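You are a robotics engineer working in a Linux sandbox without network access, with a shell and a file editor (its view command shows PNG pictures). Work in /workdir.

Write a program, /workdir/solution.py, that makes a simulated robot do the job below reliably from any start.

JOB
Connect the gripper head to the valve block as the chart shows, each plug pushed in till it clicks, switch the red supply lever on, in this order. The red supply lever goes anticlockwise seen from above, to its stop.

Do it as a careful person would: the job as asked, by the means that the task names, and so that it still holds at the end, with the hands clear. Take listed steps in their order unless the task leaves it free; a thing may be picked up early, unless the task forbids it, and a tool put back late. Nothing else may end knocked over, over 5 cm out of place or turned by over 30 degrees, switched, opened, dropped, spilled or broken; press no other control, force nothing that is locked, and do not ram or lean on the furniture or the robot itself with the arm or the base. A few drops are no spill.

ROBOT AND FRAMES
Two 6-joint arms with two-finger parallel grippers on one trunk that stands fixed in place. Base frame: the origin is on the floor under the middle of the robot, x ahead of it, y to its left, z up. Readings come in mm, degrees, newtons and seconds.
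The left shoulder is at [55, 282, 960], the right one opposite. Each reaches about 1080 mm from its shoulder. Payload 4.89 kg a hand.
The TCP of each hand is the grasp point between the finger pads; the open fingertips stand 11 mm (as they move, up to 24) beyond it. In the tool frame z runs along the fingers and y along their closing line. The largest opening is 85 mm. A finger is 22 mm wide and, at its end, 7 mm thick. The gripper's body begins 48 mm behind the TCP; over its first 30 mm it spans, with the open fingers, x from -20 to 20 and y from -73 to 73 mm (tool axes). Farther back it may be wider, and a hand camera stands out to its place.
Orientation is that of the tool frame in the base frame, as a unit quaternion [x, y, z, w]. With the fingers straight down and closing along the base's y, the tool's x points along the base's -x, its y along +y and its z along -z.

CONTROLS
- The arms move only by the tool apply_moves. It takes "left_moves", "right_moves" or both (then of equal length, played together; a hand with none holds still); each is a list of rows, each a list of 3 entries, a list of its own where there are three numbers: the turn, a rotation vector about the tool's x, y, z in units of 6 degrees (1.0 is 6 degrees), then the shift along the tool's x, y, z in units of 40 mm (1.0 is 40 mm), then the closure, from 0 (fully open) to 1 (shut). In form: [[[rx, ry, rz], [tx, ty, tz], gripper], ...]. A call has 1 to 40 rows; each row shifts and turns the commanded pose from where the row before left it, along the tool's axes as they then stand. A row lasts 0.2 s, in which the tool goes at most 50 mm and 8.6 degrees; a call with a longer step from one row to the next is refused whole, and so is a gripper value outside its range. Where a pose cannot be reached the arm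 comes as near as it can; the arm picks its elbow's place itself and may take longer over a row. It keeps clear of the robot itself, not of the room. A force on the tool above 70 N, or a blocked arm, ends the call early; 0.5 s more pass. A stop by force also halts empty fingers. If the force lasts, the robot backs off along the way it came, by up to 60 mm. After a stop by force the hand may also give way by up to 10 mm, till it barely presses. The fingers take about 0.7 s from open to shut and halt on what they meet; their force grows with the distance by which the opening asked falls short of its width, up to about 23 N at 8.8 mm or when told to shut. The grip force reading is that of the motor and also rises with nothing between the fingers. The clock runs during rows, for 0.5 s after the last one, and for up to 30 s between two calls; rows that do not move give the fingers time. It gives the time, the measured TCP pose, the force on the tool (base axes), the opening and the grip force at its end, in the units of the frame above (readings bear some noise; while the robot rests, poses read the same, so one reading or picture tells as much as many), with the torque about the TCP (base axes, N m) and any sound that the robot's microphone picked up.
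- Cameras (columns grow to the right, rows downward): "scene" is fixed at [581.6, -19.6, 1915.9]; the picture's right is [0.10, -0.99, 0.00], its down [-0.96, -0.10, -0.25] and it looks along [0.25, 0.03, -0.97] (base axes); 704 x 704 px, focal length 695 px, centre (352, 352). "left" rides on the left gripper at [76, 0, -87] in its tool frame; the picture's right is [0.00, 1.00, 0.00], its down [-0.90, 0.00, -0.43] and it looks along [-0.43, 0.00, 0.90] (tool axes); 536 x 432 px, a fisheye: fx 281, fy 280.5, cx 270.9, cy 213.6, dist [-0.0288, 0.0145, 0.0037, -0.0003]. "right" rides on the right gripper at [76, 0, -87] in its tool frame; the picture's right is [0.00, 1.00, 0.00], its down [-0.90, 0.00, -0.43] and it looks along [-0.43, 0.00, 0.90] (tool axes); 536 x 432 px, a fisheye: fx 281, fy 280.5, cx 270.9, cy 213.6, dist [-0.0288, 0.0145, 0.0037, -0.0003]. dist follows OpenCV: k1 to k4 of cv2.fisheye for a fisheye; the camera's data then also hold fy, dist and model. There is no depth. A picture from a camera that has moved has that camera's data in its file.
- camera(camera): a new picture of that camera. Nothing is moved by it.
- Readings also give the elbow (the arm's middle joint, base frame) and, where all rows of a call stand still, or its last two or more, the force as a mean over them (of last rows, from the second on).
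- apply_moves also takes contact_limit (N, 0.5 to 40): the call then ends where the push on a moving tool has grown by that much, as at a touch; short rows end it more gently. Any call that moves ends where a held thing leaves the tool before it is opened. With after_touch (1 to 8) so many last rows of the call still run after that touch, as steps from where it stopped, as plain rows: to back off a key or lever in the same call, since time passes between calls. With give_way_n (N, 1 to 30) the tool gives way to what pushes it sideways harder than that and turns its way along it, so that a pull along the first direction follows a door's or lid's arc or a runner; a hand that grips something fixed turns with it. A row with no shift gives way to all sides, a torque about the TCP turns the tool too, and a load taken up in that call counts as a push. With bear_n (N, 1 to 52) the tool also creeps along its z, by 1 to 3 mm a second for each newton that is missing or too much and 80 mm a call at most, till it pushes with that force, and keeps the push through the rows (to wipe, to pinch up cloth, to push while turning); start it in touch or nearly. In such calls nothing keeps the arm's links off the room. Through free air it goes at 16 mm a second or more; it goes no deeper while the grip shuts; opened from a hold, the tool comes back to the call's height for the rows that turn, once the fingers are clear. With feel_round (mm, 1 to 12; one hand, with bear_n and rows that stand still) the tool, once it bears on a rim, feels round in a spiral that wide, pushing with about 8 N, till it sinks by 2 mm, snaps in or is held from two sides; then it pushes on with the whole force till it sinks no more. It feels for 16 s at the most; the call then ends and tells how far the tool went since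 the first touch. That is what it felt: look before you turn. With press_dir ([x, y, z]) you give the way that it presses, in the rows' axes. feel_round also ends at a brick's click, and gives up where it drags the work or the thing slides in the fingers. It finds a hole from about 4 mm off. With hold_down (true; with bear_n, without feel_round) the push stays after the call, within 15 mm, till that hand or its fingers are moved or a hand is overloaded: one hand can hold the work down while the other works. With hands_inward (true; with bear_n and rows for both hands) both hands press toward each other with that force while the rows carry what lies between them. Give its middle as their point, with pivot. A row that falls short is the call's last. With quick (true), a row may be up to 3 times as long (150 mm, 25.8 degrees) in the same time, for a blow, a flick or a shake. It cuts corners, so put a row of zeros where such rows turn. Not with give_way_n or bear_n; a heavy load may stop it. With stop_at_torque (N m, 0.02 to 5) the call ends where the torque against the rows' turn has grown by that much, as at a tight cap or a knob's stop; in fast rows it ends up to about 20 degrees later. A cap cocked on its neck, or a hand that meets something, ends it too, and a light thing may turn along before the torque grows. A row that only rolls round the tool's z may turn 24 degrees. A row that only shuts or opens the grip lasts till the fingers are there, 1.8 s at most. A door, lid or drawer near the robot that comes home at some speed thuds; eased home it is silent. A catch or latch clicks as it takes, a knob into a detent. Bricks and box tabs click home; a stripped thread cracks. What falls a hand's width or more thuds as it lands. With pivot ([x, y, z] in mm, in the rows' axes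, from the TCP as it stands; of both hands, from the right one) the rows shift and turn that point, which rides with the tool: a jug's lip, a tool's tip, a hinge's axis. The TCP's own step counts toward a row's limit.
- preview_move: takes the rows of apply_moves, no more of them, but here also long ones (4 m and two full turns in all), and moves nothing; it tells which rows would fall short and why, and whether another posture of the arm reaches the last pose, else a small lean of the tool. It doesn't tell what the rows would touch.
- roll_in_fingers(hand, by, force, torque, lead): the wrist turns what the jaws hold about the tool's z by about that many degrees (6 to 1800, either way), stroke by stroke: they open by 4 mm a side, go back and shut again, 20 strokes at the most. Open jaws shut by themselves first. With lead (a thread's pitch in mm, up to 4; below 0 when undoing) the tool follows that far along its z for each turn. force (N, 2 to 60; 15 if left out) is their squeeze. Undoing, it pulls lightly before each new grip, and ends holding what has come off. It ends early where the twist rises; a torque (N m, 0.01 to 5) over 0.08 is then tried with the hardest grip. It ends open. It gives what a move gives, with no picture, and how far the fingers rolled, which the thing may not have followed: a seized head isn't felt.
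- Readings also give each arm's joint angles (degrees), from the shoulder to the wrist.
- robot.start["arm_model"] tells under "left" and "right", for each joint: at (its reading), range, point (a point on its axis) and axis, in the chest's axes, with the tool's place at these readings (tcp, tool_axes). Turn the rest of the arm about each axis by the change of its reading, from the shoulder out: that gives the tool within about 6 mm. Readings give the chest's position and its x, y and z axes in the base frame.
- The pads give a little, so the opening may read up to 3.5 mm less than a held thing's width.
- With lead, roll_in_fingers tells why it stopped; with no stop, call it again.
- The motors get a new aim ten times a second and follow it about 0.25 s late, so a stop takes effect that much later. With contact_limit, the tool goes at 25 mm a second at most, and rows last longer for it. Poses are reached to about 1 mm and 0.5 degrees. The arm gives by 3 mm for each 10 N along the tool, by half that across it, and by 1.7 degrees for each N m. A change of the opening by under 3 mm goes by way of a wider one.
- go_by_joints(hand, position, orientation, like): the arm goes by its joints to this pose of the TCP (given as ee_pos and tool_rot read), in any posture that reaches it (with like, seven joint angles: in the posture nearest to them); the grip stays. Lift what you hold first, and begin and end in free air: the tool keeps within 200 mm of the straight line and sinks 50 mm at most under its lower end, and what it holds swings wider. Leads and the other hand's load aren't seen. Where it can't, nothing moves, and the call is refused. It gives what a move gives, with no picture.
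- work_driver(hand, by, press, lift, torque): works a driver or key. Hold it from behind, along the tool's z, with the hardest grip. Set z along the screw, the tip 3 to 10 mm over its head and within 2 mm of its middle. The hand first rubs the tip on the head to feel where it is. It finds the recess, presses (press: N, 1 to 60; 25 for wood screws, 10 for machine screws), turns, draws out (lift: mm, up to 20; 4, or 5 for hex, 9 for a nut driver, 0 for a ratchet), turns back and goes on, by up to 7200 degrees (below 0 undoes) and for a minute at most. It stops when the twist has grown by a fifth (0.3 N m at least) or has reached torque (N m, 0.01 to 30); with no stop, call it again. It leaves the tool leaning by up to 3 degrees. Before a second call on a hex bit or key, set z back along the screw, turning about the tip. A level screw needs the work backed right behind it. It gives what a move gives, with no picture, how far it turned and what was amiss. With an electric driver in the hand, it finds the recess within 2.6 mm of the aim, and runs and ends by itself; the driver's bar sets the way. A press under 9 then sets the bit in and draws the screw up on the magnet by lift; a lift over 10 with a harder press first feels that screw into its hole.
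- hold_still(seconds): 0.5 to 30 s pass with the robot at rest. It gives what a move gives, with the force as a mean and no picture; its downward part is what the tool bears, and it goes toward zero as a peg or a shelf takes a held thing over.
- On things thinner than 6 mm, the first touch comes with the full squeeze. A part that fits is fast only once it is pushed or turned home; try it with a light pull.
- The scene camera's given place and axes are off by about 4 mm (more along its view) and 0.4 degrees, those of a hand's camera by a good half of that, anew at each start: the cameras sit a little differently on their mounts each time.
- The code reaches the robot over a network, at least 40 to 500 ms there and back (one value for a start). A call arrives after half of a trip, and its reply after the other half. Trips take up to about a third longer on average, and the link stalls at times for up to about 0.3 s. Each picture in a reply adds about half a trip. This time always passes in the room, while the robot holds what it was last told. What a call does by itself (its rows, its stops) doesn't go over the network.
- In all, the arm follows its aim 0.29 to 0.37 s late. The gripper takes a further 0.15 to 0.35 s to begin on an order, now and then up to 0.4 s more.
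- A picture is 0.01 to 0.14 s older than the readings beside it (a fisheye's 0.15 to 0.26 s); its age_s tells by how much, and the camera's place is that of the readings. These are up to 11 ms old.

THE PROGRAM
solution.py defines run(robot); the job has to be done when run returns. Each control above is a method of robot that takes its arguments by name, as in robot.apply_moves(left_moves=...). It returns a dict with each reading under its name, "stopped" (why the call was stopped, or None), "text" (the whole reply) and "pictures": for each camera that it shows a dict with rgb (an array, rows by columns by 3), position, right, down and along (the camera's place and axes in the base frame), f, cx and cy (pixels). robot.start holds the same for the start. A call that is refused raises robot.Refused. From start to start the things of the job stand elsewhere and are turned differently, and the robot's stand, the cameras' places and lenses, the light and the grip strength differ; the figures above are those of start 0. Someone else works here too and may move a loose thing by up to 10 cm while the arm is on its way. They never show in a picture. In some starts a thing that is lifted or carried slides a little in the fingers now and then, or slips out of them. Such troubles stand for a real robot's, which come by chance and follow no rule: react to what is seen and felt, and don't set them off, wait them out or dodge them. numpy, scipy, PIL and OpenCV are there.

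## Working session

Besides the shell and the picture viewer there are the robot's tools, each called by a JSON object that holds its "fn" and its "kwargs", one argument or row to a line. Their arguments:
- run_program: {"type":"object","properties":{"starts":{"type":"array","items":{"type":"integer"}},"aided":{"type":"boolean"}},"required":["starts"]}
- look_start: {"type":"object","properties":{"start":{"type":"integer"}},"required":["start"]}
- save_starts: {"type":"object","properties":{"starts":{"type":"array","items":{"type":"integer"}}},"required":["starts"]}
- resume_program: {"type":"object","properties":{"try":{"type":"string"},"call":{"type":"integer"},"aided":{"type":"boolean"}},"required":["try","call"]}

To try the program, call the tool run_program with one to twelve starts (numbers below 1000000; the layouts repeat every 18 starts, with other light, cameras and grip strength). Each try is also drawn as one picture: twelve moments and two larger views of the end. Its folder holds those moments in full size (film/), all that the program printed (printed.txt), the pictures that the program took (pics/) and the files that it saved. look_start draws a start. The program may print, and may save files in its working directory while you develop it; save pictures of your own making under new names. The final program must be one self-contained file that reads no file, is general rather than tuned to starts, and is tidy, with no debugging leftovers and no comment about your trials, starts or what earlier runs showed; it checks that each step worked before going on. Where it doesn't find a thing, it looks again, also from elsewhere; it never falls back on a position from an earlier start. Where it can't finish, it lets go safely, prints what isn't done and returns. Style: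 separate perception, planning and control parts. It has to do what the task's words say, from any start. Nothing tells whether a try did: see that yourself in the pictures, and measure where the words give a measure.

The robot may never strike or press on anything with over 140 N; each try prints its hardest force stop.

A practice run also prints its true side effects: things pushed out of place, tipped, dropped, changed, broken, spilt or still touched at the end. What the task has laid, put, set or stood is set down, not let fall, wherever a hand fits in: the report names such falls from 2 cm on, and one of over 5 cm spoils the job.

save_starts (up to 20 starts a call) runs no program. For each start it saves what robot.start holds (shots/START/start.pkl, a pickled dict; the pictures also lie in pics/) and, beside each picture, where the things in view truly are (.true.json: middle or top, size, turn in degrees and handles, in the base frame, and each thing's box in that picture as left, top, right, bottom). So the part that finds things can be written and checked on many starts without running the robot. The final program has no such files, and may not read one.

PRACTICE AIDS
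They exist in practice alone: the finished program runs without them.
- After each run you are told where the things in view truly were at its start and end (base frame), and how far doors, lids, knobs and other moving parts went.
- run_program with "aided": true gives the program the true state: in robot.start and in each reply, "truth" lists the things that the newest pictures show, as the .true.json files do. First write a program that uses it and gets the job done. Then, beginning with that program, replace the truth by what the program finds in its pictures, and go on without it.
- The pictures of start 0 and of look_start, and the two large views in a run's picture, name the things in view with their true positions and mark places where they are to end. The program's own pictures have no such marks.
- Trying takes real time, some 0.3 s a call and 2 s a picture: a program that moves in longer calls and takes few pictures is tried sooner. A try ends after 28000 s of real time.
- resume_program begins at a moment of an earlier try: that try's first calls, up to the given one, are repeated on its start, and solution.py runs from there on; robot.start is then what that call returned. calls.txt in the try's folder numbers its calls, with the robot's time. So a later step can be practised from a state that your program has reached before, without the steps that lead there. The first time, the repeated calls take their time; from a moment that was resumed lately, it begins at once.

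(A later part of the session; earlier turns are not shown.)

```bash
cd /workdir && cat src/50_job.py
```

```text
# ======================================================================================
# The job
# ======================================================================================

class Job:
    MAX_TROUBLES, MAX_STEPS = 30, 90
    PORT_VIEWS = [((-100, 110, 140), 0, 32), ((-70, 130, 110), -28, 15), ((-75, 40, 110), 25, 30), ((-45, 80, 85), 0, 10)]
    CHART_VIEWS = [((20, 0, 350), 0, 62), ((-30, 0, 370), 0, 60), ((20, 60, 330), -12, 68)]
    FLANK, FRONT, REAR, CORNER = (0, 290, 290), (-60, 90, 270), (130, 200, 260), (-110, 280, 300)

    def __init__(self, robot):
        self.robot = robot
        self.hands = Hands(robot)
        self.table = Table()
        self.bench = self.planner = self.pairs = None
        self.seated = set()
        self.loose_end = (np.zeros(3), 0)
        self.other_end = np.zeros(3)
        self.drags = 0
        self.lever_on = False

    # ---- looking ----

    def mirrored(self, side, spot):
        return np.array(spot, float) * [1.0, SIDES[side], 1.0]

    def take_in(self, view, middle=None, half=330.0, step=1.5):
        middle = self.bench.local(view.position) + 60.0 * heading(self.hands.arm.yaw - self.bench.yaw) if middle is None else middle
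        top = TopView(view, self.bench, middle, half, step, self.hands.arm.width, FIXED_BOXES + seated_boxes(self.seated))
        return top, self.table.update(top)

    def survey(self, side, spots):
        for spot in spots:
            self.take_in(self.hands.view_from(side, self.mirrored(side, spot)))

    def sides(self):
        """Both sides, the one at work first."""
        return sorted(SIDES, key=lambda side: self.hands.arms[side] is not self.hands.arm)

    def find_fixture(self):
        hands = self.hands
        views = [View(picture) for picture in self.robot.start["pictures"].values()]
        for side in ("right", "left"):
            hands.use(side)
        bench = find_bench(views)
        for side, yaw in itertools.product(SIDES, (0.0, 40.0, -40.0)):
            if not bench:
                hands.use(side)
                hands.arm.go([(self.mirrored(side, (520, 120, 1200)), yaw, 15.0)], settle=1)
                views = views[-1:] + [hands.arm.look(), View(self.robot.camera(camera="scene")["pictures"]["scene"])]
                bench = find_bench(views[::-1])
        if not bench:
            raise Trouble("the valve block and the gripper head aren't in sight")
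        hands.bench = bench

    def measure_fixture(self):
        """Fixes the fixture's place and the cameras' mounts from close views of the ports."""
        hands, overviews, close_ups = self.hands, [], []
        for arm in hands.arms.values():
            arm.mount = np.zeros(6)
        for side in self.sides():
            overviews += [(side, hands.view_from(side, self.mirrored(side, spot))) for spot in (self.FLANK, self.FRONT)]
            hands.bench = find_bench([view for _, view in overviews], hands.bench) or hands.bench
            log("bench", hands.bench)  #DBG
            close_ups += [(side, hands.view_from(side, self.mirrored(side, spot), SIDES[side] * yaw, tilt, direct=True))
                          for spot, yaw, tilt in self.PORT_VIEWS]
        fit = calibrate(hands.bench, close_ups)
        if not fit:
            raise Trouble("the ports can't be made out")
        self.bench = hands.bench = fit[0]
        for side, arm in hands.arms.items():
            arm.mount = fit[1][side]
        for side, view in overviews:
            view = view.remounted(fit[1][side])
            self.table.update(TopView(view, self.bench, self.bench.local(view.position) + [60.0, 0.0, 0.0], 330.0, 1.5))
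        self.planner = Planner(self.bench, self.table, {side: arm.kinematics for side, arm in hands.arms.items()})

    def study_chart(self):
        for side, (spot, yaw, tilt) in itertools.product(self.sides(), self.CHART_VIEWS):
            self.pairs = read_chart(self.hands.view_from(side, spot, yaw, tilt), self.bench)
            if self.pairs:
                print("The chart says:", ", ".join("-".join(pair) for pair in self.pairs))
                return
        raise Trouble("the chart can't be read")

    def find_loose_end(self, port):
        """The free plug of the lead that is seated in a port, and the last view of it."""
        expected, since = self.loose_end
        kind, tail = PORT_KIND[port], seated_tail(port)
        over = lambda point: (np.clip(point[0], -130.0, 0.0) + 40.0, point[1], 270.0)
        looks = [(self.sides()[0], over((2 * expected + tail) / 3))]
        looks += [(side, self.mirrored(side, spot)) for side in sorted(SIDES, key=lambda s: -SIDES[s] * expected[1])
                  for spot in ((-130, 100, 300), self.CORNER, self.REAR)]
        candidates = []
        for count, (side, spot) in enumerate(looks):
            top, found = self.take_in(self.hands.view_from(side, spot))
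            found = [plug for plug in found if plug.kind == kind]
            for plug in (plug for plug in found if np.linalg.norm(plug.centre - tail) < LEAD_LENGTH + 10.0):
                ends = [(top.apparent(tail), 0.0)] + [(other.along(PLUG_TAIL), other.yaw) for other in found if other is not plug]
                links = trace(top, plug, ends)[1] > 0.75
                score = ((plug.since > since) + np.exp(-np.sum((plug.centre - expected) ** 2) / 110.0 ** 2)
                         + 1.2 * links[0] - 1.2 * links[1:].any())
                log("   candidate", plug.centre, "%.0f" % plug.yaw, plug.since > since, links, "%.2f" % score)  #DBG
                candidates.append((score, plug))
            score, plug = max(candidates, key=lambda candidate: candidate[0], default=(0.0, None))
            if score > (1.4 if count < 2 else 1.0 if count < len(looks) - 1 else 0.5):
                return plug
        return None

    def find_lead(self, pairs):
        """Looks round the table till a lead for one of the pairs is easy to take; gives the best plan or None."""
        kinds = {PORT_KIND[pair[0]] for pair in pairs}
        near, far = sorted(self.sides(), key=lambda side: not any(p.kind in kinds and SIDES[side] * p.centre[1] > 0 for p in self.table.plugs))
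        for side, spots in ((near, ()), (near, (self.FRONT, self.FLANK)), (far, (self.FRONT, self.FLANK)),
                            (far, (self.REAR, self.CORNER)), (near, (self.REAR, self.CORNER))):
            self.survey(side, spots)
            plan = self.planner.next_lead(pairs, self.seated, self.sides()[0])
            if (plan and plan[0].cost < 4.0) or sum(plug.kind in kinds for plug in self.table.fresh()) >= 2 * len(pairs):
                break
        return plan

    # ---- working ----

    def pick(self, grasp, wary=False):
        """Looks at the plug from just above it, and takes it; if wary, gently where cables lie close by."""
        hands, planner, aimed = self.hands, self.planner, grasp.plug
        hands.use(grasp.side)
        hands.arm.aim_fingers(grasp.opening)
        hands.travel(planner.hover(grasp), grasp.yaw, grasp.tilt)
        view = hands.arm.look()
        found = self.take_in(view, aimed.centre, 110.0, 0.8)[1]
        if not any(plug.matches(aimed) for plug in found):
            found = TopView(view, self.bench, aimed.centre, 50.0, 0.8, hands.arm.width, boxes=()).plugs()
        plug = next((plug for plug in found if plug.matches(aimed)), None)
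        exact = plug and planner.refit(grasp, plug, self.seated)
        log("   hover", plug and (plug.centre - aimed.centre, round(plug.yaw - aimed.yaw), round(plug.misfit, 2)), exact and (round(exact.cost, 1), exact.twist))  #DBG
        planner.setbacks.append(grasp)
        if not exact:
            raise Trouble("the plug doesn't lie as it seemed to")
        self.table.disturb()
        log("   crowding %.2f" % self.table.crowding(plug))  #DBG
        hands.take(exact, gently=wary and self.table.crowding(plug) > 0.06)
        planner.setbacks.pop()
        self.table.plugs = [other for other in self.table.plugs if not other.matches(plug)]

    def awkward(self, grasp):
        return not grasp or grasp.cost > 8.0 + 4.0 * self.drags

    def pull_cable(self, grasp, way):
        hands = self.hands
        log("DRAG", grasp.side, grasp.plug.centre, "yaw %.0f tilt %.0f cost %.1f to" % (grasp.plug.yaw, grasp.tilt, grasp.cost), way[-1])  #DBG
        self.drags += 1
        self.planner.setbacks.append(grasp)
        hands.use(grasp.side)
        hands.arm.aim_fingers(20.0)
        hands.travel(self.planner.hover(grasp), grasp.yaw, grasp.tilt)
        self.table.disturb()
        hands.drag_cable(grasp, way)

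    def look_over(self, spot):
        side = "left" if spot[1] > 0 else "right"
        return self.take_in(self.hands.view_from(side, (np.clip(spot[0], -150.0, 90.0) + 20.0, spot[1], 250.0)))[0]

    def draw_out(self, plug, goal, rival):
        """Pulls a plug by its cable to a goal, unless that is no easier than the rival grasp on the plug."""
        course = trace(self.look_over(plug.along(-70.0)), plug, length=220.0)[0]
        grasp = self.planner.cable_grasp(plug.kind, course, 30.0, self.seated)
        if grasp and not (rival and rival.cost < grasp.cost + 2.0):
            self.pull_cable(grasp, self.planner.drag_way(grasp.plug.centre, plug, goal))
            return True
        return False

    def give_up_on(self, what):
        """Forgets the grasps that failed, so that they are open to another attempt."""
        self.planner.setbacks.clear()
        raise Trouble(f"{what} can't be reached")

    def haul_in(self, port):
        """Pulls in the lead that hangs from a port, by a place towards its unseen end."""
        top = self.look_over(seated_tail(port) - [90.0, 0.0, 0.0])
        start = Plug(PORT_KIND[port], top.apparent(seated_tail(port)) - [PLUG_TAIL, 0.0, 0.0], 0.0)
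        course = trace(top, start, length=LEAD_LENGTH - 90.0, over_edge=True)[0]
        grasp = self.planner.cable_grasp(start.kind, course, LEAD_LENGTH - 130.0, self.seated)
        if not grasp:
            self.give_up_on(f"the free end of the lead in port {port}")
        self.pull_cable(grasp, self.planner.haul_way(grasp.plug.centre, port))

    def lay_out(self, grasp, first, second, spot):
        """Lays the held lead's far plug down, and does it over till it lies easy to take."""
        hands, planner, since = self.hands, self.planner, self.table.clock
        pose = planner.hang_pose(grasp.side, spot, grasp.tilt)
        hands.lift_free(*pose[1:])
        for limit in (3.0, 4.5, 6.0, 8.0, np.inf):
            self.other_end, self.loose_end = spot, (spot, since)
            hands.lay(pose, first)
            found = self.take_in(hands.arm.look())[1]
            plug = min((plug for plug in found if plug.kind == grasp.plug.kind and plug.since > since),
                       key=lambda plug: np.linalg.norm(plug.centre - spot), default=None)
            onward = plug and planner.second_grasp(plug, second, self.seated, grasp.side)
            log("   laid", spot, plug and (plug.centre - spot, round(plug.yaw)), onward and round(onward.cost, 1))  #DBG
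            if onward and onward.cost < limit and edge_distance(plug.centre) > 45.0 and planner.can_insert(onward.side, second, onward.tilt):
                self.other_end, self.loose_end = plug.centre, (plug.centre, since)
                return
            better = planner.landing(grasp.side, grasp.tilt, first, second, self.seated)[1]
            if limit < np.inf:
                hands.arm.go([pose], speed=120.0, steady=True)
                spot = spot if better is None else better
                pose = planner.hang_pose(grasp.side, spot, grasp.tilt)

    def begin_lead(self, pairs):
        """Takes a loose lead and seats one of its plugs."""
        grasp, port, spot = self.find_lead(pairs) or (None, None, None)
        if self.awkward(grasp):
            wanted = [plug for plug in self.table.fresh() if any(plug.kind == PORT_KIND[pair[0]] for pair in pairs)]
            if not wanted:
                raise Trouble("no loose lead is in sight")
            wanted.sort(key=lambda plug: plug.centre[0] + 60.0 * self.planner.failures_at(plug.along(-50.0), 60.0))
            for plug in [grasp.plug] if grasp else wanted:
                if self.draw_out(plug, np.array([-30.0, np.copysign(320.0, plug.centre[1]), PLUG_RADIUS]), grasp):
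                    return
            if not grasp:
                self.give_up_on("the loose leads")
        log("LEAD", port, grasp.side, grasp.plug.centre, "yaw %.0f tilt %.0f twist %.0f cost %.1f" % (grasp.plug.yaw, grasp.tilt, grasp.twist, grasp.cost), "Q", spot, "plugs", len(self.table.fresh()))  #DBG
        self.other_end = grasp.plug.along(-150.0)
        self.pick(grasp)
        self.lay_out(grasp, port, next(other for pair in pairs if port in pair for other in pair if other != port), spot)
        self.plug_into(port)

    def finish_lead(self, first, second):
        """Seats the free plug of the lead that hangs from the first port."""
        hands = self.hands
        plug = self.find_loose_end(first)
        grasp = plug and self.planner.second_grasp(plug, second, self.seated, hands.arm.side)
        if self.awkward(grasp):
            if not plug:
                return self.haul_in(first)
            goal = self.planner.open_spots(seated_tail(first), 150.0, 260.0)[0][0]
            if self.draw_out(plug, goal, grasp):
                self.loose_end = (goal, self.table.clock)
                return
            if not grasp:
                self.give_up_on(f"the free end of the lead in port {first}")
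        log("END ", second, grasp.side, grasp.plug.centre, "yaw %.0f tilt %.0f twist %.0f cost %.1f" % (grasp.plug.yaw, grasp.tilt, grasp.twist, grasp.cost))  #DBG
        self.other_end, self.loose_end = np.array([-60.0, PORT_Y[first], PLUG_RADIUS]), (plug.centre, self.loose_end[1])
        self.pick(grasp, wary=True)
        self.loose_end = (np.array([-70.0, PORT_Y[second], PLUG_RADIUS]), self.table.clock)
        if self.planner.can_insert(grasp.side, second, grasp.tilt):
            self.plug_into(second)
        else:
            self.put_aside()

    def plug_into(self, port):
        self.hands.insert(port)
        self.seated.add(port)
        self.drags = 0
        print(f"Port {port}: clicked in.")

    def put_aside(self):
        """Lays the held plug down before the blocks, its cable drawn along them to its other end."""
        spot, yaw = self.planner.resting_place(self.hands.arm.side, self.hands.held.tilt, self.other_end)
        self.hands.set_down(spot, yaw)
        self.loose_end = (spot, self.table.clock)

    def recover(self):
        """Empties the hand and takes it away from the work."""
        hands = self.hands
        try:
            if hands.held and hands.arm.holding and hands.arm.guard and hands.arm.stopped:
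                self.planner.setbacks.append(hands.held.source)
                self.loose_end = (hands.held.source.plug.centre, self.table.clock)
                hands.put_back()
            elif hands.held and hands.arm.holding:
                self.put_aside()
        except Trouble as trouble:
            print("Trouble:", trouble)
        if hands.arm and hands.bench:
            hands.let_go()

    def check_ports(self):
        """Looks whether every plug that clicked still sits fully in its port, and pushes any that stands out."""
        hands = self.hands
        for side in self.sides():
            names = VALVE_PORTS if side == "left" else HEAD_PORTS
            view = hands.view_from(side, self.mirrored(side, (-20, 110, 150)), 0.0, 10.0)
            top = TopView(view, self.bench, self.mirrored(side, (-20, 110, 0)), 130.0, 0.8, z=PORT_Z)
            plugs = {name: top.fit_plug(PORT_KIND[name], seated_tail(name) + [16.0, 0.0, 0.0], [0.0]) for name in names}
            log("   ports", *["%s %.1f %.1f %.0f %.2f;" % (n, *(p.centre - [-SEATED_DEPTH, PORT_Y[n], 0])[:2], p.yaw, p.misfit) for n, p in plugs.items()])  #DBG
            for name, plug in plugs.items():
                if plug.misfit > 0.2:
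                    view = hands.view_from(side, (-75.0, PORT_Y[name], 110.0), 0.0, 20.0)
                    if find_holes(view, Colours(view), self.bench, 2.5, [name]):
                        self.seated.discard(name)
                        self.loose_end = (np.array([-70.0, PORT_Y[name], PLUG_RADIUS]), self.table.clock)
                        raise Trouble(f"port {name} is empty")
                elif plug.centre[0] < -SEATED_DEPTH - 3.0:
                    hands.arm.aim_fingers(24.0)
                    hands.travel(self.bench.world(seated_tail(name) + [-20.0, 0.0, 60.0]), self.bench.yaw, 10.0)
                    hands.shove(name)
                    hands.let_go()

    def switch_on(self):
        hands = self.hands
        side, tilt = next((side, tilt) for tilt in (0.0, 10.0, 20.0, 30.0) for side in self.sides()
                          if all(hands.arms[side].kinematics.reaches(spot + 30.0 * UP, self.bench.yaw, tilt)
                                 for spot in self.planner.lever_stroke(-90.0, tilt)))
        over = LEVER_PIVOT + [30.0, 0.0, 110.0]
        angle = lever_angle(hands.view_from(side, over, 0.0, tilt), self.bench)
        log("lever at", angle)  #DBG
        if angle is None:
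            raise Trouble("the lever isn't in sight")
        if angle < -3.0:
            hands.push_lever(self.planner.lever_stroke(angle, tilt), tilt)
            angle = lever_angle(hands.view_from(side, over, 0.0, tilt), self.bench)
        log("lever at", angle)  #DBG
        if angle is None or angle < -3.0:
            raise Trouble("the lever hasn't reached its stop")
        self.lever_on = True

    def step(self):
        if not self.hands.bench:
            self.find_fixture()
        elif not self.planner:
            self.measure_fixture()
        elif not self.pairs:
            self.study_chart()
        else:
            half = [(a, b) for pair in self.pairs for a, b in (pair, pair[::-1]) if a in self.seated and b not in self.seated]
            untouched = [pair for pair in self.pairs if self.seated.isdisjoint(pair)]
            if half:
                self.finish_lead(*half[0])
            elif untouched:
                self.begin_lead(untouched)
            else:
                self.check_ports()
                self.switch_on()

    def run(self):
        troubles = 0
        for _ in range(self.MAX_STEPS):
            if self.lever_on or troubles >= self.MAX_TROUBLES:
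                break
            try:
                self.step()
            except Trouble as trouble:
                print("Trouble:", trouble)
                troubles += 1
                self.recover()
        self.hands.rest()
        if self.lever_on:
            print("Done: all leads are connected and the supply is on.")
        else:
            print("Not done: ports", " ".join(sorted(set(PORT_Y) - self.seated)) or "(none)", "are empty and the supply is off.")


def run(robot):
    Job(robot).run()
```

```bash
cd /workdir && cat src/40_control.py
```

```text
# ======================================================================================
# Control
# ======================================================================================

class Trouble(Exception):
    """A step did not go as planned."""


class Arm:
    """One arm.  Its aim is kept as a position with the yaw and tilt of tool_axes().

    The options in guard go with every move that doesn't set them itself.
    """

    ROW_SECONDS = 0.2
    ROW_TURN = 8.0
    ROWS_PER_CALL = 40
    SWING_ROWS = 6

    def __init__(self, robot, side):
        self.robot, self.side = robot, side
        self.kinematics = Kinematics(robot.start, side)
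        self.mount = np.zeros(6)
        self.heard = ""
        self.guard = {}
        self.yaw = 0.0
        self._read(robot.start)
        self._adopt_reading()
        self.closure = 0.0

    def _read(self, reply):
        self.position = np.array(reply[f"{self.side}_ee_pos"], float)
        self.axes = Rotation.from_quat(reply[f"{self.side}_tool_rot"]).as_matrix()
        self.force = np.array(reply[f"{self.side}_contact_force"], float)
        self.width = float(reply[f"{self.side}_grip_width"])
        self.stopped = reply["stopped"]
        self.heard += " ".join(line for line in reply["text"].splitlines() if line.startswith("heard"))
        CLOCK[0] = reply["time_s"]  #DBG
        if self.stopped: log("   STOP", str(self.stopped)[:110])  #DBG

    def _adopt_reading(self):
        self.aim, self.aim_axes = self.position.copy(), self.axes.copy()
        self.yaw += wrap(bearing(np.cross(self.axes[:, 1], UP)) - self.yaw)
        self.tilt = np.degrees(np.arcsin(self.axes[:, 2] @ heading(self.yaw)))

    def _send(self, rows, **options):
        self._read(self.robot.apply_moves(**{f"{self.side}_moves": rows}, **options))

    def _poses(self, waypoints, speed, steady):
        """One pose a row.  Averaging them over one swing keeps a hanging lead steady."""
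        poses = [np.r_[self.aim, self.yaw, self.tilt]]
        for goal in map(np.hstack, waypoints):
            count = max(np.linalg.norm(goal[:3] - poses[-1][:3]) / (speed * self.ROW_SECONDS),
                        np.linalg.norm(goal[3:] - poses[-1][3:]) / (self.ROW_TURN - 1.0), 1.0)
            poses += list(np.linspace(poses[-1], goal, int(np.ceil(count)) + 1)[1:])
        if steady:
            padded = np.array(poses[:1] * (self.SWING_ROWS - 1) + poses + poses[-1:] * (self.SWING_ROWS - 1))
            poses = [padded[k:k + self.SWING_ROWS].mean(axis=0) for k in range(len(padded) - self.SWING_ROWS + 1)]
        return [np.r_[self.kinematics.nearest(pose[:3], *pose[3:], 2.0), pose[3:]] for pose in poses[1:]]

    def follow(self, waypoints, speed=220.0, settle=0, steady=False, **options):
        """Goes through (position, yaw, tilt) waypoints; False where the move ended early."""
        poses = self._poses(waypoints, speed, steady)
        poses += poses[-1:] * settle
        for first in range(0, len(poses), self.ROWS_PER_CALL):
            rows, passed = [], []
            position, axes = self.aim, self.aim_axes
            for pose in poses[first:first + self.ROWS_PER_CALL]:
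                turn = Rotation.from_matrix(axes.T @ tool_axes(*pose[3:])).as_rotvec(degrees=True)
                turn *= min(1.0, self.ROW_TURN / (np.linalg.norm(turn) + 1e-9))
                step = pose[:3] - position
                step *= min(1.0, 49.0 / (np.linalg.norm(step) + 1e-9))
                rows.append([(turn / 6.0).round(6).tolist(), (axes.T @ step / 40.0).round(6).tolist(), self.closure])
                position, axes = position + step, axes @ Rotation.from_rotvec(turn, degrees=True).as_matrix()
                passed.append(np.r_[position, pose[3:]])
            self._send(rows, **{**self.guard, **options})
            if self.stopped or np.linalg.norm(self.position - position) > 15.0:
                if not self.stopped: log("   ended early:", self.position, position)  #DBG
                self.yaw = min(passed, key=lambda pose: np.linalg.norm(pose[:3] - self.position)
                               + abs(wrap(pose[3] - bearing(np.cross(self.axes[:, 1], UP)))))[3]
                self._adopt_reading()
                return False
            self.aim, self.aim_axes, (self.yaw, self.tilt) = position, axes, passed[-1][3:]
        return True

    def go(self, waypoints, **options):
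        if not self.follow(waypoints, **options):
            raise Trouble(f"the {self.side} arm's move ended early: {self.stopped or 'out of reach'}")

    def shift(self, step, **options):
        return self.follow([(self.aim + step, self.yaw, self.tilt)], **options)

    def trim(self, goal, tolerance, yaw):
        """Takes out what the measured position misses of the goal, beyond a tolerance (along yaw, across, up)."""
        for _ in range(3):
            miss = (goal - self.position) @ turned(yaw)
            if np.all(np.abs(miss) < tolerance):
                break
            self.shift(turned(yaw) @ (miss * (np.abs(miss) > 0.5 * np.asarray(tolerance))), settle=1)

    def aim_fingers(self, width):
        """Sets the opening that the fingers take during the next move."""
        self.closure = float(np.clip(1.0 - width / FULL_OPENING, 0.0, 1.0))

    def open_to(self, width):
        self.aim_fingers(width)
        self._send([[[0.0, 0.0, 0.0], [0.0, 0.0, 0.0], self.closure]])

    @property
    def holding(self):
        return self.closure == 1.0 and self.width > 6.0

    def look(self):
        view = View(self.robot.camera(camera=self.side)["pictures"][self.side]).remounted(self.mount)
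        view.tool = (self.position, self.axes)  #DBG
        VIEWS.append((CLOCK[0], self.side, self.width, view))  #DBG
        return view


@dataclass
class Held:
    """A plug in the fingers: its middle in the tool frame, and the hand's tilt at which it is level."""
    source: Grasp
    middle: np.ndarray
    tilt: float

    @property
    def axes(self):
        return tool_axes(0.0, self.tilt).T

    @property
    def tip(self):
        return self.middle + PLUG_TIP * self.axes[:, 0]


class Hands:
    """Both arms, of which one works at a time, and what they can do with plugs."""

    REST = np.array([330.0, 430.0, 1150.0])
    GAUGE_SPOTS = ((-130.0, 0.0), (-150.0, 25.0), (-150.0, -25.0), (-175.0, 0.0))
    PROBES = tuple(itertools.product((0.0, -2.2, 2.2), (0.0, -2.4, 2.4, -4.8, 4.8)))

    def __init__(self, robot):
        self.arms = {side: Arm(robot, side) for side in SIDES}
        self.arm = None
        self.bench = None
        self.held = None

    def travel(self, position, yaw, tilt, **options):
        """Goes to a pose by way of a height that clears the blocks."""
        arm, safe = self.arm, self.bench.table_z + SAFE_HEIGHT
        way = [(position, yaw, tilt)]
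        if position[2] < safe:
            way.insert(0, (np.r_[position[:2], safe], yaw, tilt))
        if arm.aim[2] < safe:
            way.insert(0, (np.r_[arm.aim[:2], safe], arm.yaw, arm.tilt))
        arm.go(way, settle=1, **options)

    def rest(self):
        if self.arm:
            spot = self.REST * [1.0, SIDES[self.arm.side], 1.0]
            if self.bench:
                self.travel(spot, 0.0, 0.0)
            else:
                self.arm.go([(spot, 0.0, 0.0)])
            self.arm = None

    def use(self, side):
        if self.arm is not self.arms[side]:
            self.rest()
            self.arm = self.arms[side]

    def view_from(self, side, spot, yaw=0.0, tilt=0.0, direct=False):
        """A picture with the open hand at a place in the bench frame, or as near as it gets."""
        self.use(side)
        yaw += self.bench.yaw
        position = self.arm.kinematics.nearest(self.bench.world(spot), yaw, tilt, 8.0)
        self.arm.aim_fingers(FULL_OPENING)
        if direct:
            self.arm.go([(position, yaw, tilt)], settle=1)
        else:
            self.travel(position, yaw, tilt)
        return self.arm.look()

    def let_go(self):
        """Opens the fingers a little and draws them up and away."""
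        self.held, self.arm.guard = None, {}
        self.arm.open_to(max(self.arm.width, 14.0) + 10.0 if self.arm.width < 30.0 else self.arm.width)
        if self.arm.aim[2] < self.bench.table_z + SAFE_HEIGHT:
            self.arm.shift(75.0 * UP, speed=120.0)

    def lower_onto(self, grasp):
        arm = self.arm
        arm.go([(grasp.position + height * UP, grasp.yaw, grasp.tilt) for height in (25.0, 16.0)], speed=120.0, settle=1)
        log("   above", arm.position - arm.aim, Rotation.from_matrix(arm.axes.T @ arm.aim_axes).as_rotvec(degrees=True))  #DBG
        arm.shift(grasp.position - arm.position, speed=20.0, contact_limit=8.0)
        log("   lowered", self.bench.local(arm.position) - self.bench.local(grasp.position), arm.force, arm.stopped)  #DBG
        if arm.position[2] > grasp.position[2] + 4.5:
            raise Trouble("the fingers met something above the table")
        if not arm.stopped:
            arm.trim(grasp.position, [2.0, 2.5, 0.8], grasp.yaw)

    def take(self, grasp, gently):
        """From above a plug, picks it up.  Gently: till it is let go, any tug on it ends a move."""
        arm = self.arm
        arm.aim_fingers(grasp.opening)
        self.lower_onto(grasp)
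        arm.open_to(0.0)
        log("   shut", arm.width, arm.force)  #DBG
        if not 11.5 < arm.width < 15.5:
            raise Trouble(f"the fingers shut to {arm.width:.0f} mm, which is not a plug's width")
        offset = self.bench.world(grasp.plug.centre) - arm.position
        offset -= (offset @ arm.axes[:, 1]) * arm.axes[:, 1]
        self.held = Held(grasp, arm.axes.T @ offset, grasp.tilt)
        arm.guard = {"contact_limit": 8.0} if gently else {}
        arm.go([(arm.aim + 45.0 * UP, arm.yaw, arm.tilt)], speed=80.0)
        self.check_grip()

    def check_grip(self):
        if not self.arm.holding:
            raise Trouble("the plug has slipped out of the fingers")

    def see_held(self, with_pin):
        self.check_grip()
        arm, held = self.arm, self.held
        return seat_in_hand(arm.look(), held.source.plug.kind, arm.position + arm.axes @ held.middle, arm.axes @ held.axes, with_pin)

    def gauge(self, name):
        """Measures how the plug sits in the fingers, against the bare table before a port."""
        arm, held, seats = self.arm, self.held, []
        for ahead, left in self.GAUGE_SPOTS:
            spot = self.place_for(held.middle, [ahead, PORT_Y[name] + left, 60.0], 0.0)
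            way = [(spot + 50.0 * UP, self.bench.yaw, 0.0)] * (not seats) + [(spot, self.bench.yaw, 0.0)]
            arm.go(way, speed=130.0, settle=1)
            seats.append(self.see_held(with_pin=True))
            log("   gauge", seats[-1] and (seats[-1].shift[:2], round(seats[-1].pitch, 1), round(seats[-1].doubt, 3)), arm.width)  #DBG
            if seats[-1] and seats[-1].doubt < 0.025:
                break
        seat = min(filter(None, seats), key=lambda seat: seat.doubt, default=None)
        if seat and seat.doubt > 0.06:
            seat = self.see_held(with_pin=False)
        if not seat:
            raise Trouble("the plug can't be made out in the fingers")
        held.middle = held.middle + held.axes @ seat.shift
        held.tilt -= seat.pitch
        slide = (held.middle @ held.axes + grip_offset(held.tilt))[0]
        if not (-6.0 < slide < 9.0 and -14.0 < held.tilt < 52.0):
            raise Trouble("the plug has slid too far in the fingers")

    def lift_free(self, yaw, tilt):
        """Raises the held lead where it lay, till it hangs clear of the table."""
        arm, bench = self.arm, self.bench
        origin = bench.local(arm.aim)
        high = arm.kinematics.nearest(bench.world([min(origin[0], 120.0), np.clip(origin[1], -330.0, 330.0), HANG_HEIGHT]), yaw, 35.0, 10.0)
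        lean = next(t for t in (tilt, tilt + 10.0, 35.0) if t >= 35.0 or arm.kinematics.reaches(high, yaw, t))
        arm.go([(np.r_[arm.aim[:2], bench.table_z + SAFE_HEIGHT], arm.yaw, arm.tilt), (high, yaw, lean)], speed=140.0, steady=True)

    def lay(self, hang_pose, towards):
        """Lays the hanging plug down, on an arc towards a port that keeps the cable from buckling."""
        arm, bench = self.arm, self.bench
        position, yaw, tilt = hang_pose
        start, end = bench.local(position) * [1.0, 1.0, 0.0], np.array([-55.0, PORT_Y[towards], 0.0])
        way, span = heading(bearing(end - start)), min(np.linalg.norm(end - start), 280.0)
        arc = [(bench.world(start + along * way + (20.0 + np.sqrt((LEAD_LENGTH + 20.0 - 0.22 * along) ** 2 - along ** 2)) * UP), yaw, tilt)
               for along in np.linspace(0.0, 0.93 * span, 7)]
        arm.go([hang_pose, (arc[0][0] + 10.0 * UP, yaw, tilt)], speed=120.0, steady=True, settle=15)
        arm.go(arc + [(bench.world(start + span * way + 220.0 * UP), yaw, 0.0)], speed=60.0, steady=True, settle=2)

    def place_for(self, point, spot, tilt):
        """Where the TCP is when a point of the tool frame is at a bench point and the hand faces the ports."""
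        return self.bench.world(spot) - tool_axes(self.bench.yaw, tilt) @ point

    def depth(self):
        """How far the held plug's tip is past the ports' mouths."""
        return self.bench.local(self.arm.position + self.arm.axes @ self.held.tip)[0]

    def insert(self, name):
        """Carries the held plug to a port, pushes it in till it clicks, and lets go."""
        arm = self.arm
        for _ in range(3):
            self.gauge(name)
            if self.feel_in(name):
                return
            arm.go([(arm.aim - (self.depth() + 25.0) * heading(self.bench.yaw), arm.yaw, arm.tilt)], speed=25.0)
        raise Trouble(f"the plug doesn't go into port {name}")

    def feel_in(self, name):
        """Feels for the port with the plug's tip, and pushes it home; True once it has clicked.

        The camera can't tell how far along its line of sight the tip is.  A tip that meets
        the face later than expected is nearer to the camera, so higher, and is aimed lower.
        """
        arm, bench, held = self.arm, self.bench, self.held
        forward = heading(bench.yaw)

        def at(depth, left, up, tilt):
            return self.place_for(held.tip, [depth, PORT_Y[name] + left, PORT_Z + up], tilt)

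        tilts = np.clip(held.tilt, 0.0, 42.0) + np.arange(0.0, 13.0, 3.0)
        tilt = next((t for t in tilts if arm.kinematics.reaches(at(SEATED_DEPTH + 5.0, 0, 0, t), bench.yaw, t, 4.0)), tilts[-1])
        arm.go([(at(-45.0, 0, 14.0, tilt), bench.yaw, tilt), (at(-16.0, 0, 0, tilt), bench.yaw, tilt)], speed=110.0)
        probes, face, drift = list(self.PROBES), 0.0, np.zeros(3)
        for _ in range(9):
            left, up = min(probes, key=lambda probe: np.hypot(1.25 * probe[0], probe[1] + 0.8 * face))
            probes.remove((left, up))
            goal = at(face - 6.0, left, up, tilt)
            arm.go([(goal + drift, bench.yaw, tilt)], speed=40.0, settle=1)
            arm.trim(goal, [1.5, 0.5, 0.5], bench.yaw)
            drift = arm.aim - goal
            arm.shift((face + 4.0 - self.depth()) * forward, speed=9.0, settle=2, contact_limit=8.0)
            log("   probe", left, up, "tip", bench.local(arm.position + arm.axes @ held.tip) - [0, PORT_Y[name], PORT_Z], arm.force @ turned(bench.yaw), "tilt %.0f" % tilt)  #DBG
            self.check_grip()
            if self.depth() > face + 2.0 and self.push_home(name, face):
                return True
            face = np.clip(self.depth(), -6.0, 5.5)
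            arm.shift((face - 4.0 - self.depth()) * forward, speed=30.0)
        return False

    def push_home(self, name, face):
        """Pushes the plug in from the port's mouth; lets go of it and gives True once it has clicked."""
        arm, bench, held = self.arm, self.bench, self.held
        goal = self.place_for(held.middle, [face + SEATED_DEPTH + 4.5 - PLUG_TIP, PORT_Y[name], PORT_Z - 0.8 * face], arm.tilt)
        step = (goal - arm.position) @ turned(bench.yaw) * [1.0, 0.0, 0.7]
        arm.heard = ""
        if arm.shift(turned(bench.yaw) @ step, speed=8.0, settle=2, contact_limit=24.0) and "snap" not in arm.heard:
            log("   further from %.1f" % self.depth(), arm.force @ turned(bench.yaw))  #DBG
            arm.shift(3.0 * heading(bench.yaw), speed=8.0, settle=2, contact_limit=12.0)
        log("   pushed depth %.1f" % self.depth(), arm.force @ turned(bench.yaw), arm.heard)  #DBG
        clicked = "snap" in arm.heard
        if not clicked:
            seat = self.see_held(with_pin=False)
            log("   seen", seat and seat.shift, self.depth())  #DBG
            if not seat or self.depth() + seat.shift[0] < face + 6.0:
                return False
        arm.guard = {}
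        arm.follow([(arm.position - 1.0 * heading(bench.yaw), arm.yaw, arm.tilt)], speed=30.0)
        if not clicked:
            self.held = None
            arm.open_to(24.0)
            self.shove(name)
        self.let_go()
        return True

    def shove(self, name):
        """Pushes a plug that sits in its port on its shoulder, with the fingers round its tail."""
        arm, bench = self.arm, self.bench
        c, s = np.cos(np.radians(arm.tilt)), np.sin(np.radians(arm.tilt))
        corner = np.array([FINGER_REACH * s + FINGER_HALF_WIDTH * c, 0.0, FINGER_HALF_WIDTH * s - FINGER_REACH * c])
        shoulder = np.array([BODY_REAR - SEATED_DEPTH, PORT_Y[name], PORT_Z - 4.0])
        start = bench.world(shoulder - corner - [12.0, 0.0, 0.0])
        arm.go([(start, bench.yaw, arm.tilt)], speed=40.0, settle=1)
        arm.trim(start, [2.0, 0.7, 0.7], bench.yaw)
        arm.open_to(8.0)
        arm.heard = ""
        arm.shift(20.0 * heading(bench.yaw), speed=8.0, settle=2, contact_limit=24.0)
        short = (shoulder - corner - bench.local(arm.position))[0]
        log("   shoved", short, arm.force @ turned(bench.yaw), arm.heard)  #DBG
        borne = arm.stopped or arm.force @ heading(bench.yaw) < -12.0
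        arm.shift(-6.0 * heading(bench.yaw), speed=30.0)
        if "snap" not in arm.heard and not (borne and abs(short) < 3.0):
            raise Trouble(f"the plug in port {name} didn't click")

    def set_down(self, spot, yaw):
        """Lays the held plug on the table at a bench point."""
        arm, tilt = self.arm, np.clip(self.held.tilt, 0.0, 40.0)
        position = self.bench.world(spot) - tool_axes(yaw, tilt) @ self.held.middle
        self.travel(position + 18.0 * UP, yaw, tilt, speed=120.0)
        arm.shift(-17.5 * UP, speed=15.0, contact_limit=5.0)
        self.let_go()

    def put_back(self):
        """Lays the held plug down where it was taken from."""
        arm, grasp = self.arm, self.held.source
        arm.follow([(grasp.position + height * UP, grasp.yaw, grasp.tilt) for height in (45.0, 1.0)], speed=25.0, contact_limit=8.0)
        self.let_go()

    def drag_cable(self, grasp, way):
        """From above a cable, pinches it and draws it through bench points, as far as it comes freely."""
        arm, bench = self.arm, self.bench
        self.lower_onto(grasp)
        arm.shift(-4.0 * UP, speed=6.0, contact_limit=2.5)
        arm.open_to(0.0)
        log("   pinched", arm.width, arm.force)  #DBG
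        if arm.width < 1.2:
            raise Trouble("the fingers missed the cable")
        start, offset = arm.aim, arm.aim - bench.world(grasp.plug.centre)
        if not arm.follow([(bench.world(spot) + offset, arm.yaw, arm.tilt) for spot in way], speed=25.0, contact_limit=7.0):
            passed = np.linspace(start, np.r_[arm.aim[:2], start[2]], 11)[:9]
            end = [start, *passed[box_distance(bench.local(passed), FIXED_BOXES) > 80.0]][-1]
            arm.follow([(spot, arm.yaw, arm.tilt) for spot in (np.r_[end[:2], arm.aim[2]], end + 18.0 * UP)], speed=25.0, contact_limit=7.0)
        self.let_go()

    def push_lever(self, stroke, tilt):
        """Pushes the handle round with the shut fingers, the last stretch slowly till its stop is felt."""
        arm, yaw = self.arm, self.bench.yaw
        arm.aim_fingers(0.0)
        self.travel(stroke[0] + 22.0 * UP, yaw, tilt)
        arm.go([(stroke[0], yaw, tilt)], speed=15.0, contact_limit=6.0)
        if arm.follow([(spot, yaw, tilt) for spot in stroke[1:-5]], speed=15.0, contact_limit=20.0):
            log("   lever", self.bench.local(arm.position), arm.force @ turned(yaw), arm.heard)  #DBG
            arm.follow([(spot, yaw, tilt) for spot in stroke[-5:]], speed=5.0, settle=2, contact_limit=12.0)
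        log("   lever", self.bench.local(arm.position), arm.force @ turned(yaw), arm.heard)  #DBG
        back = arm.position - 5.0 * heading(yaw + 90.0)
        arm.go([(back, yaw, tilt), (back + 60.0 * UP, yaw, tilt)], speed=60.0)
```

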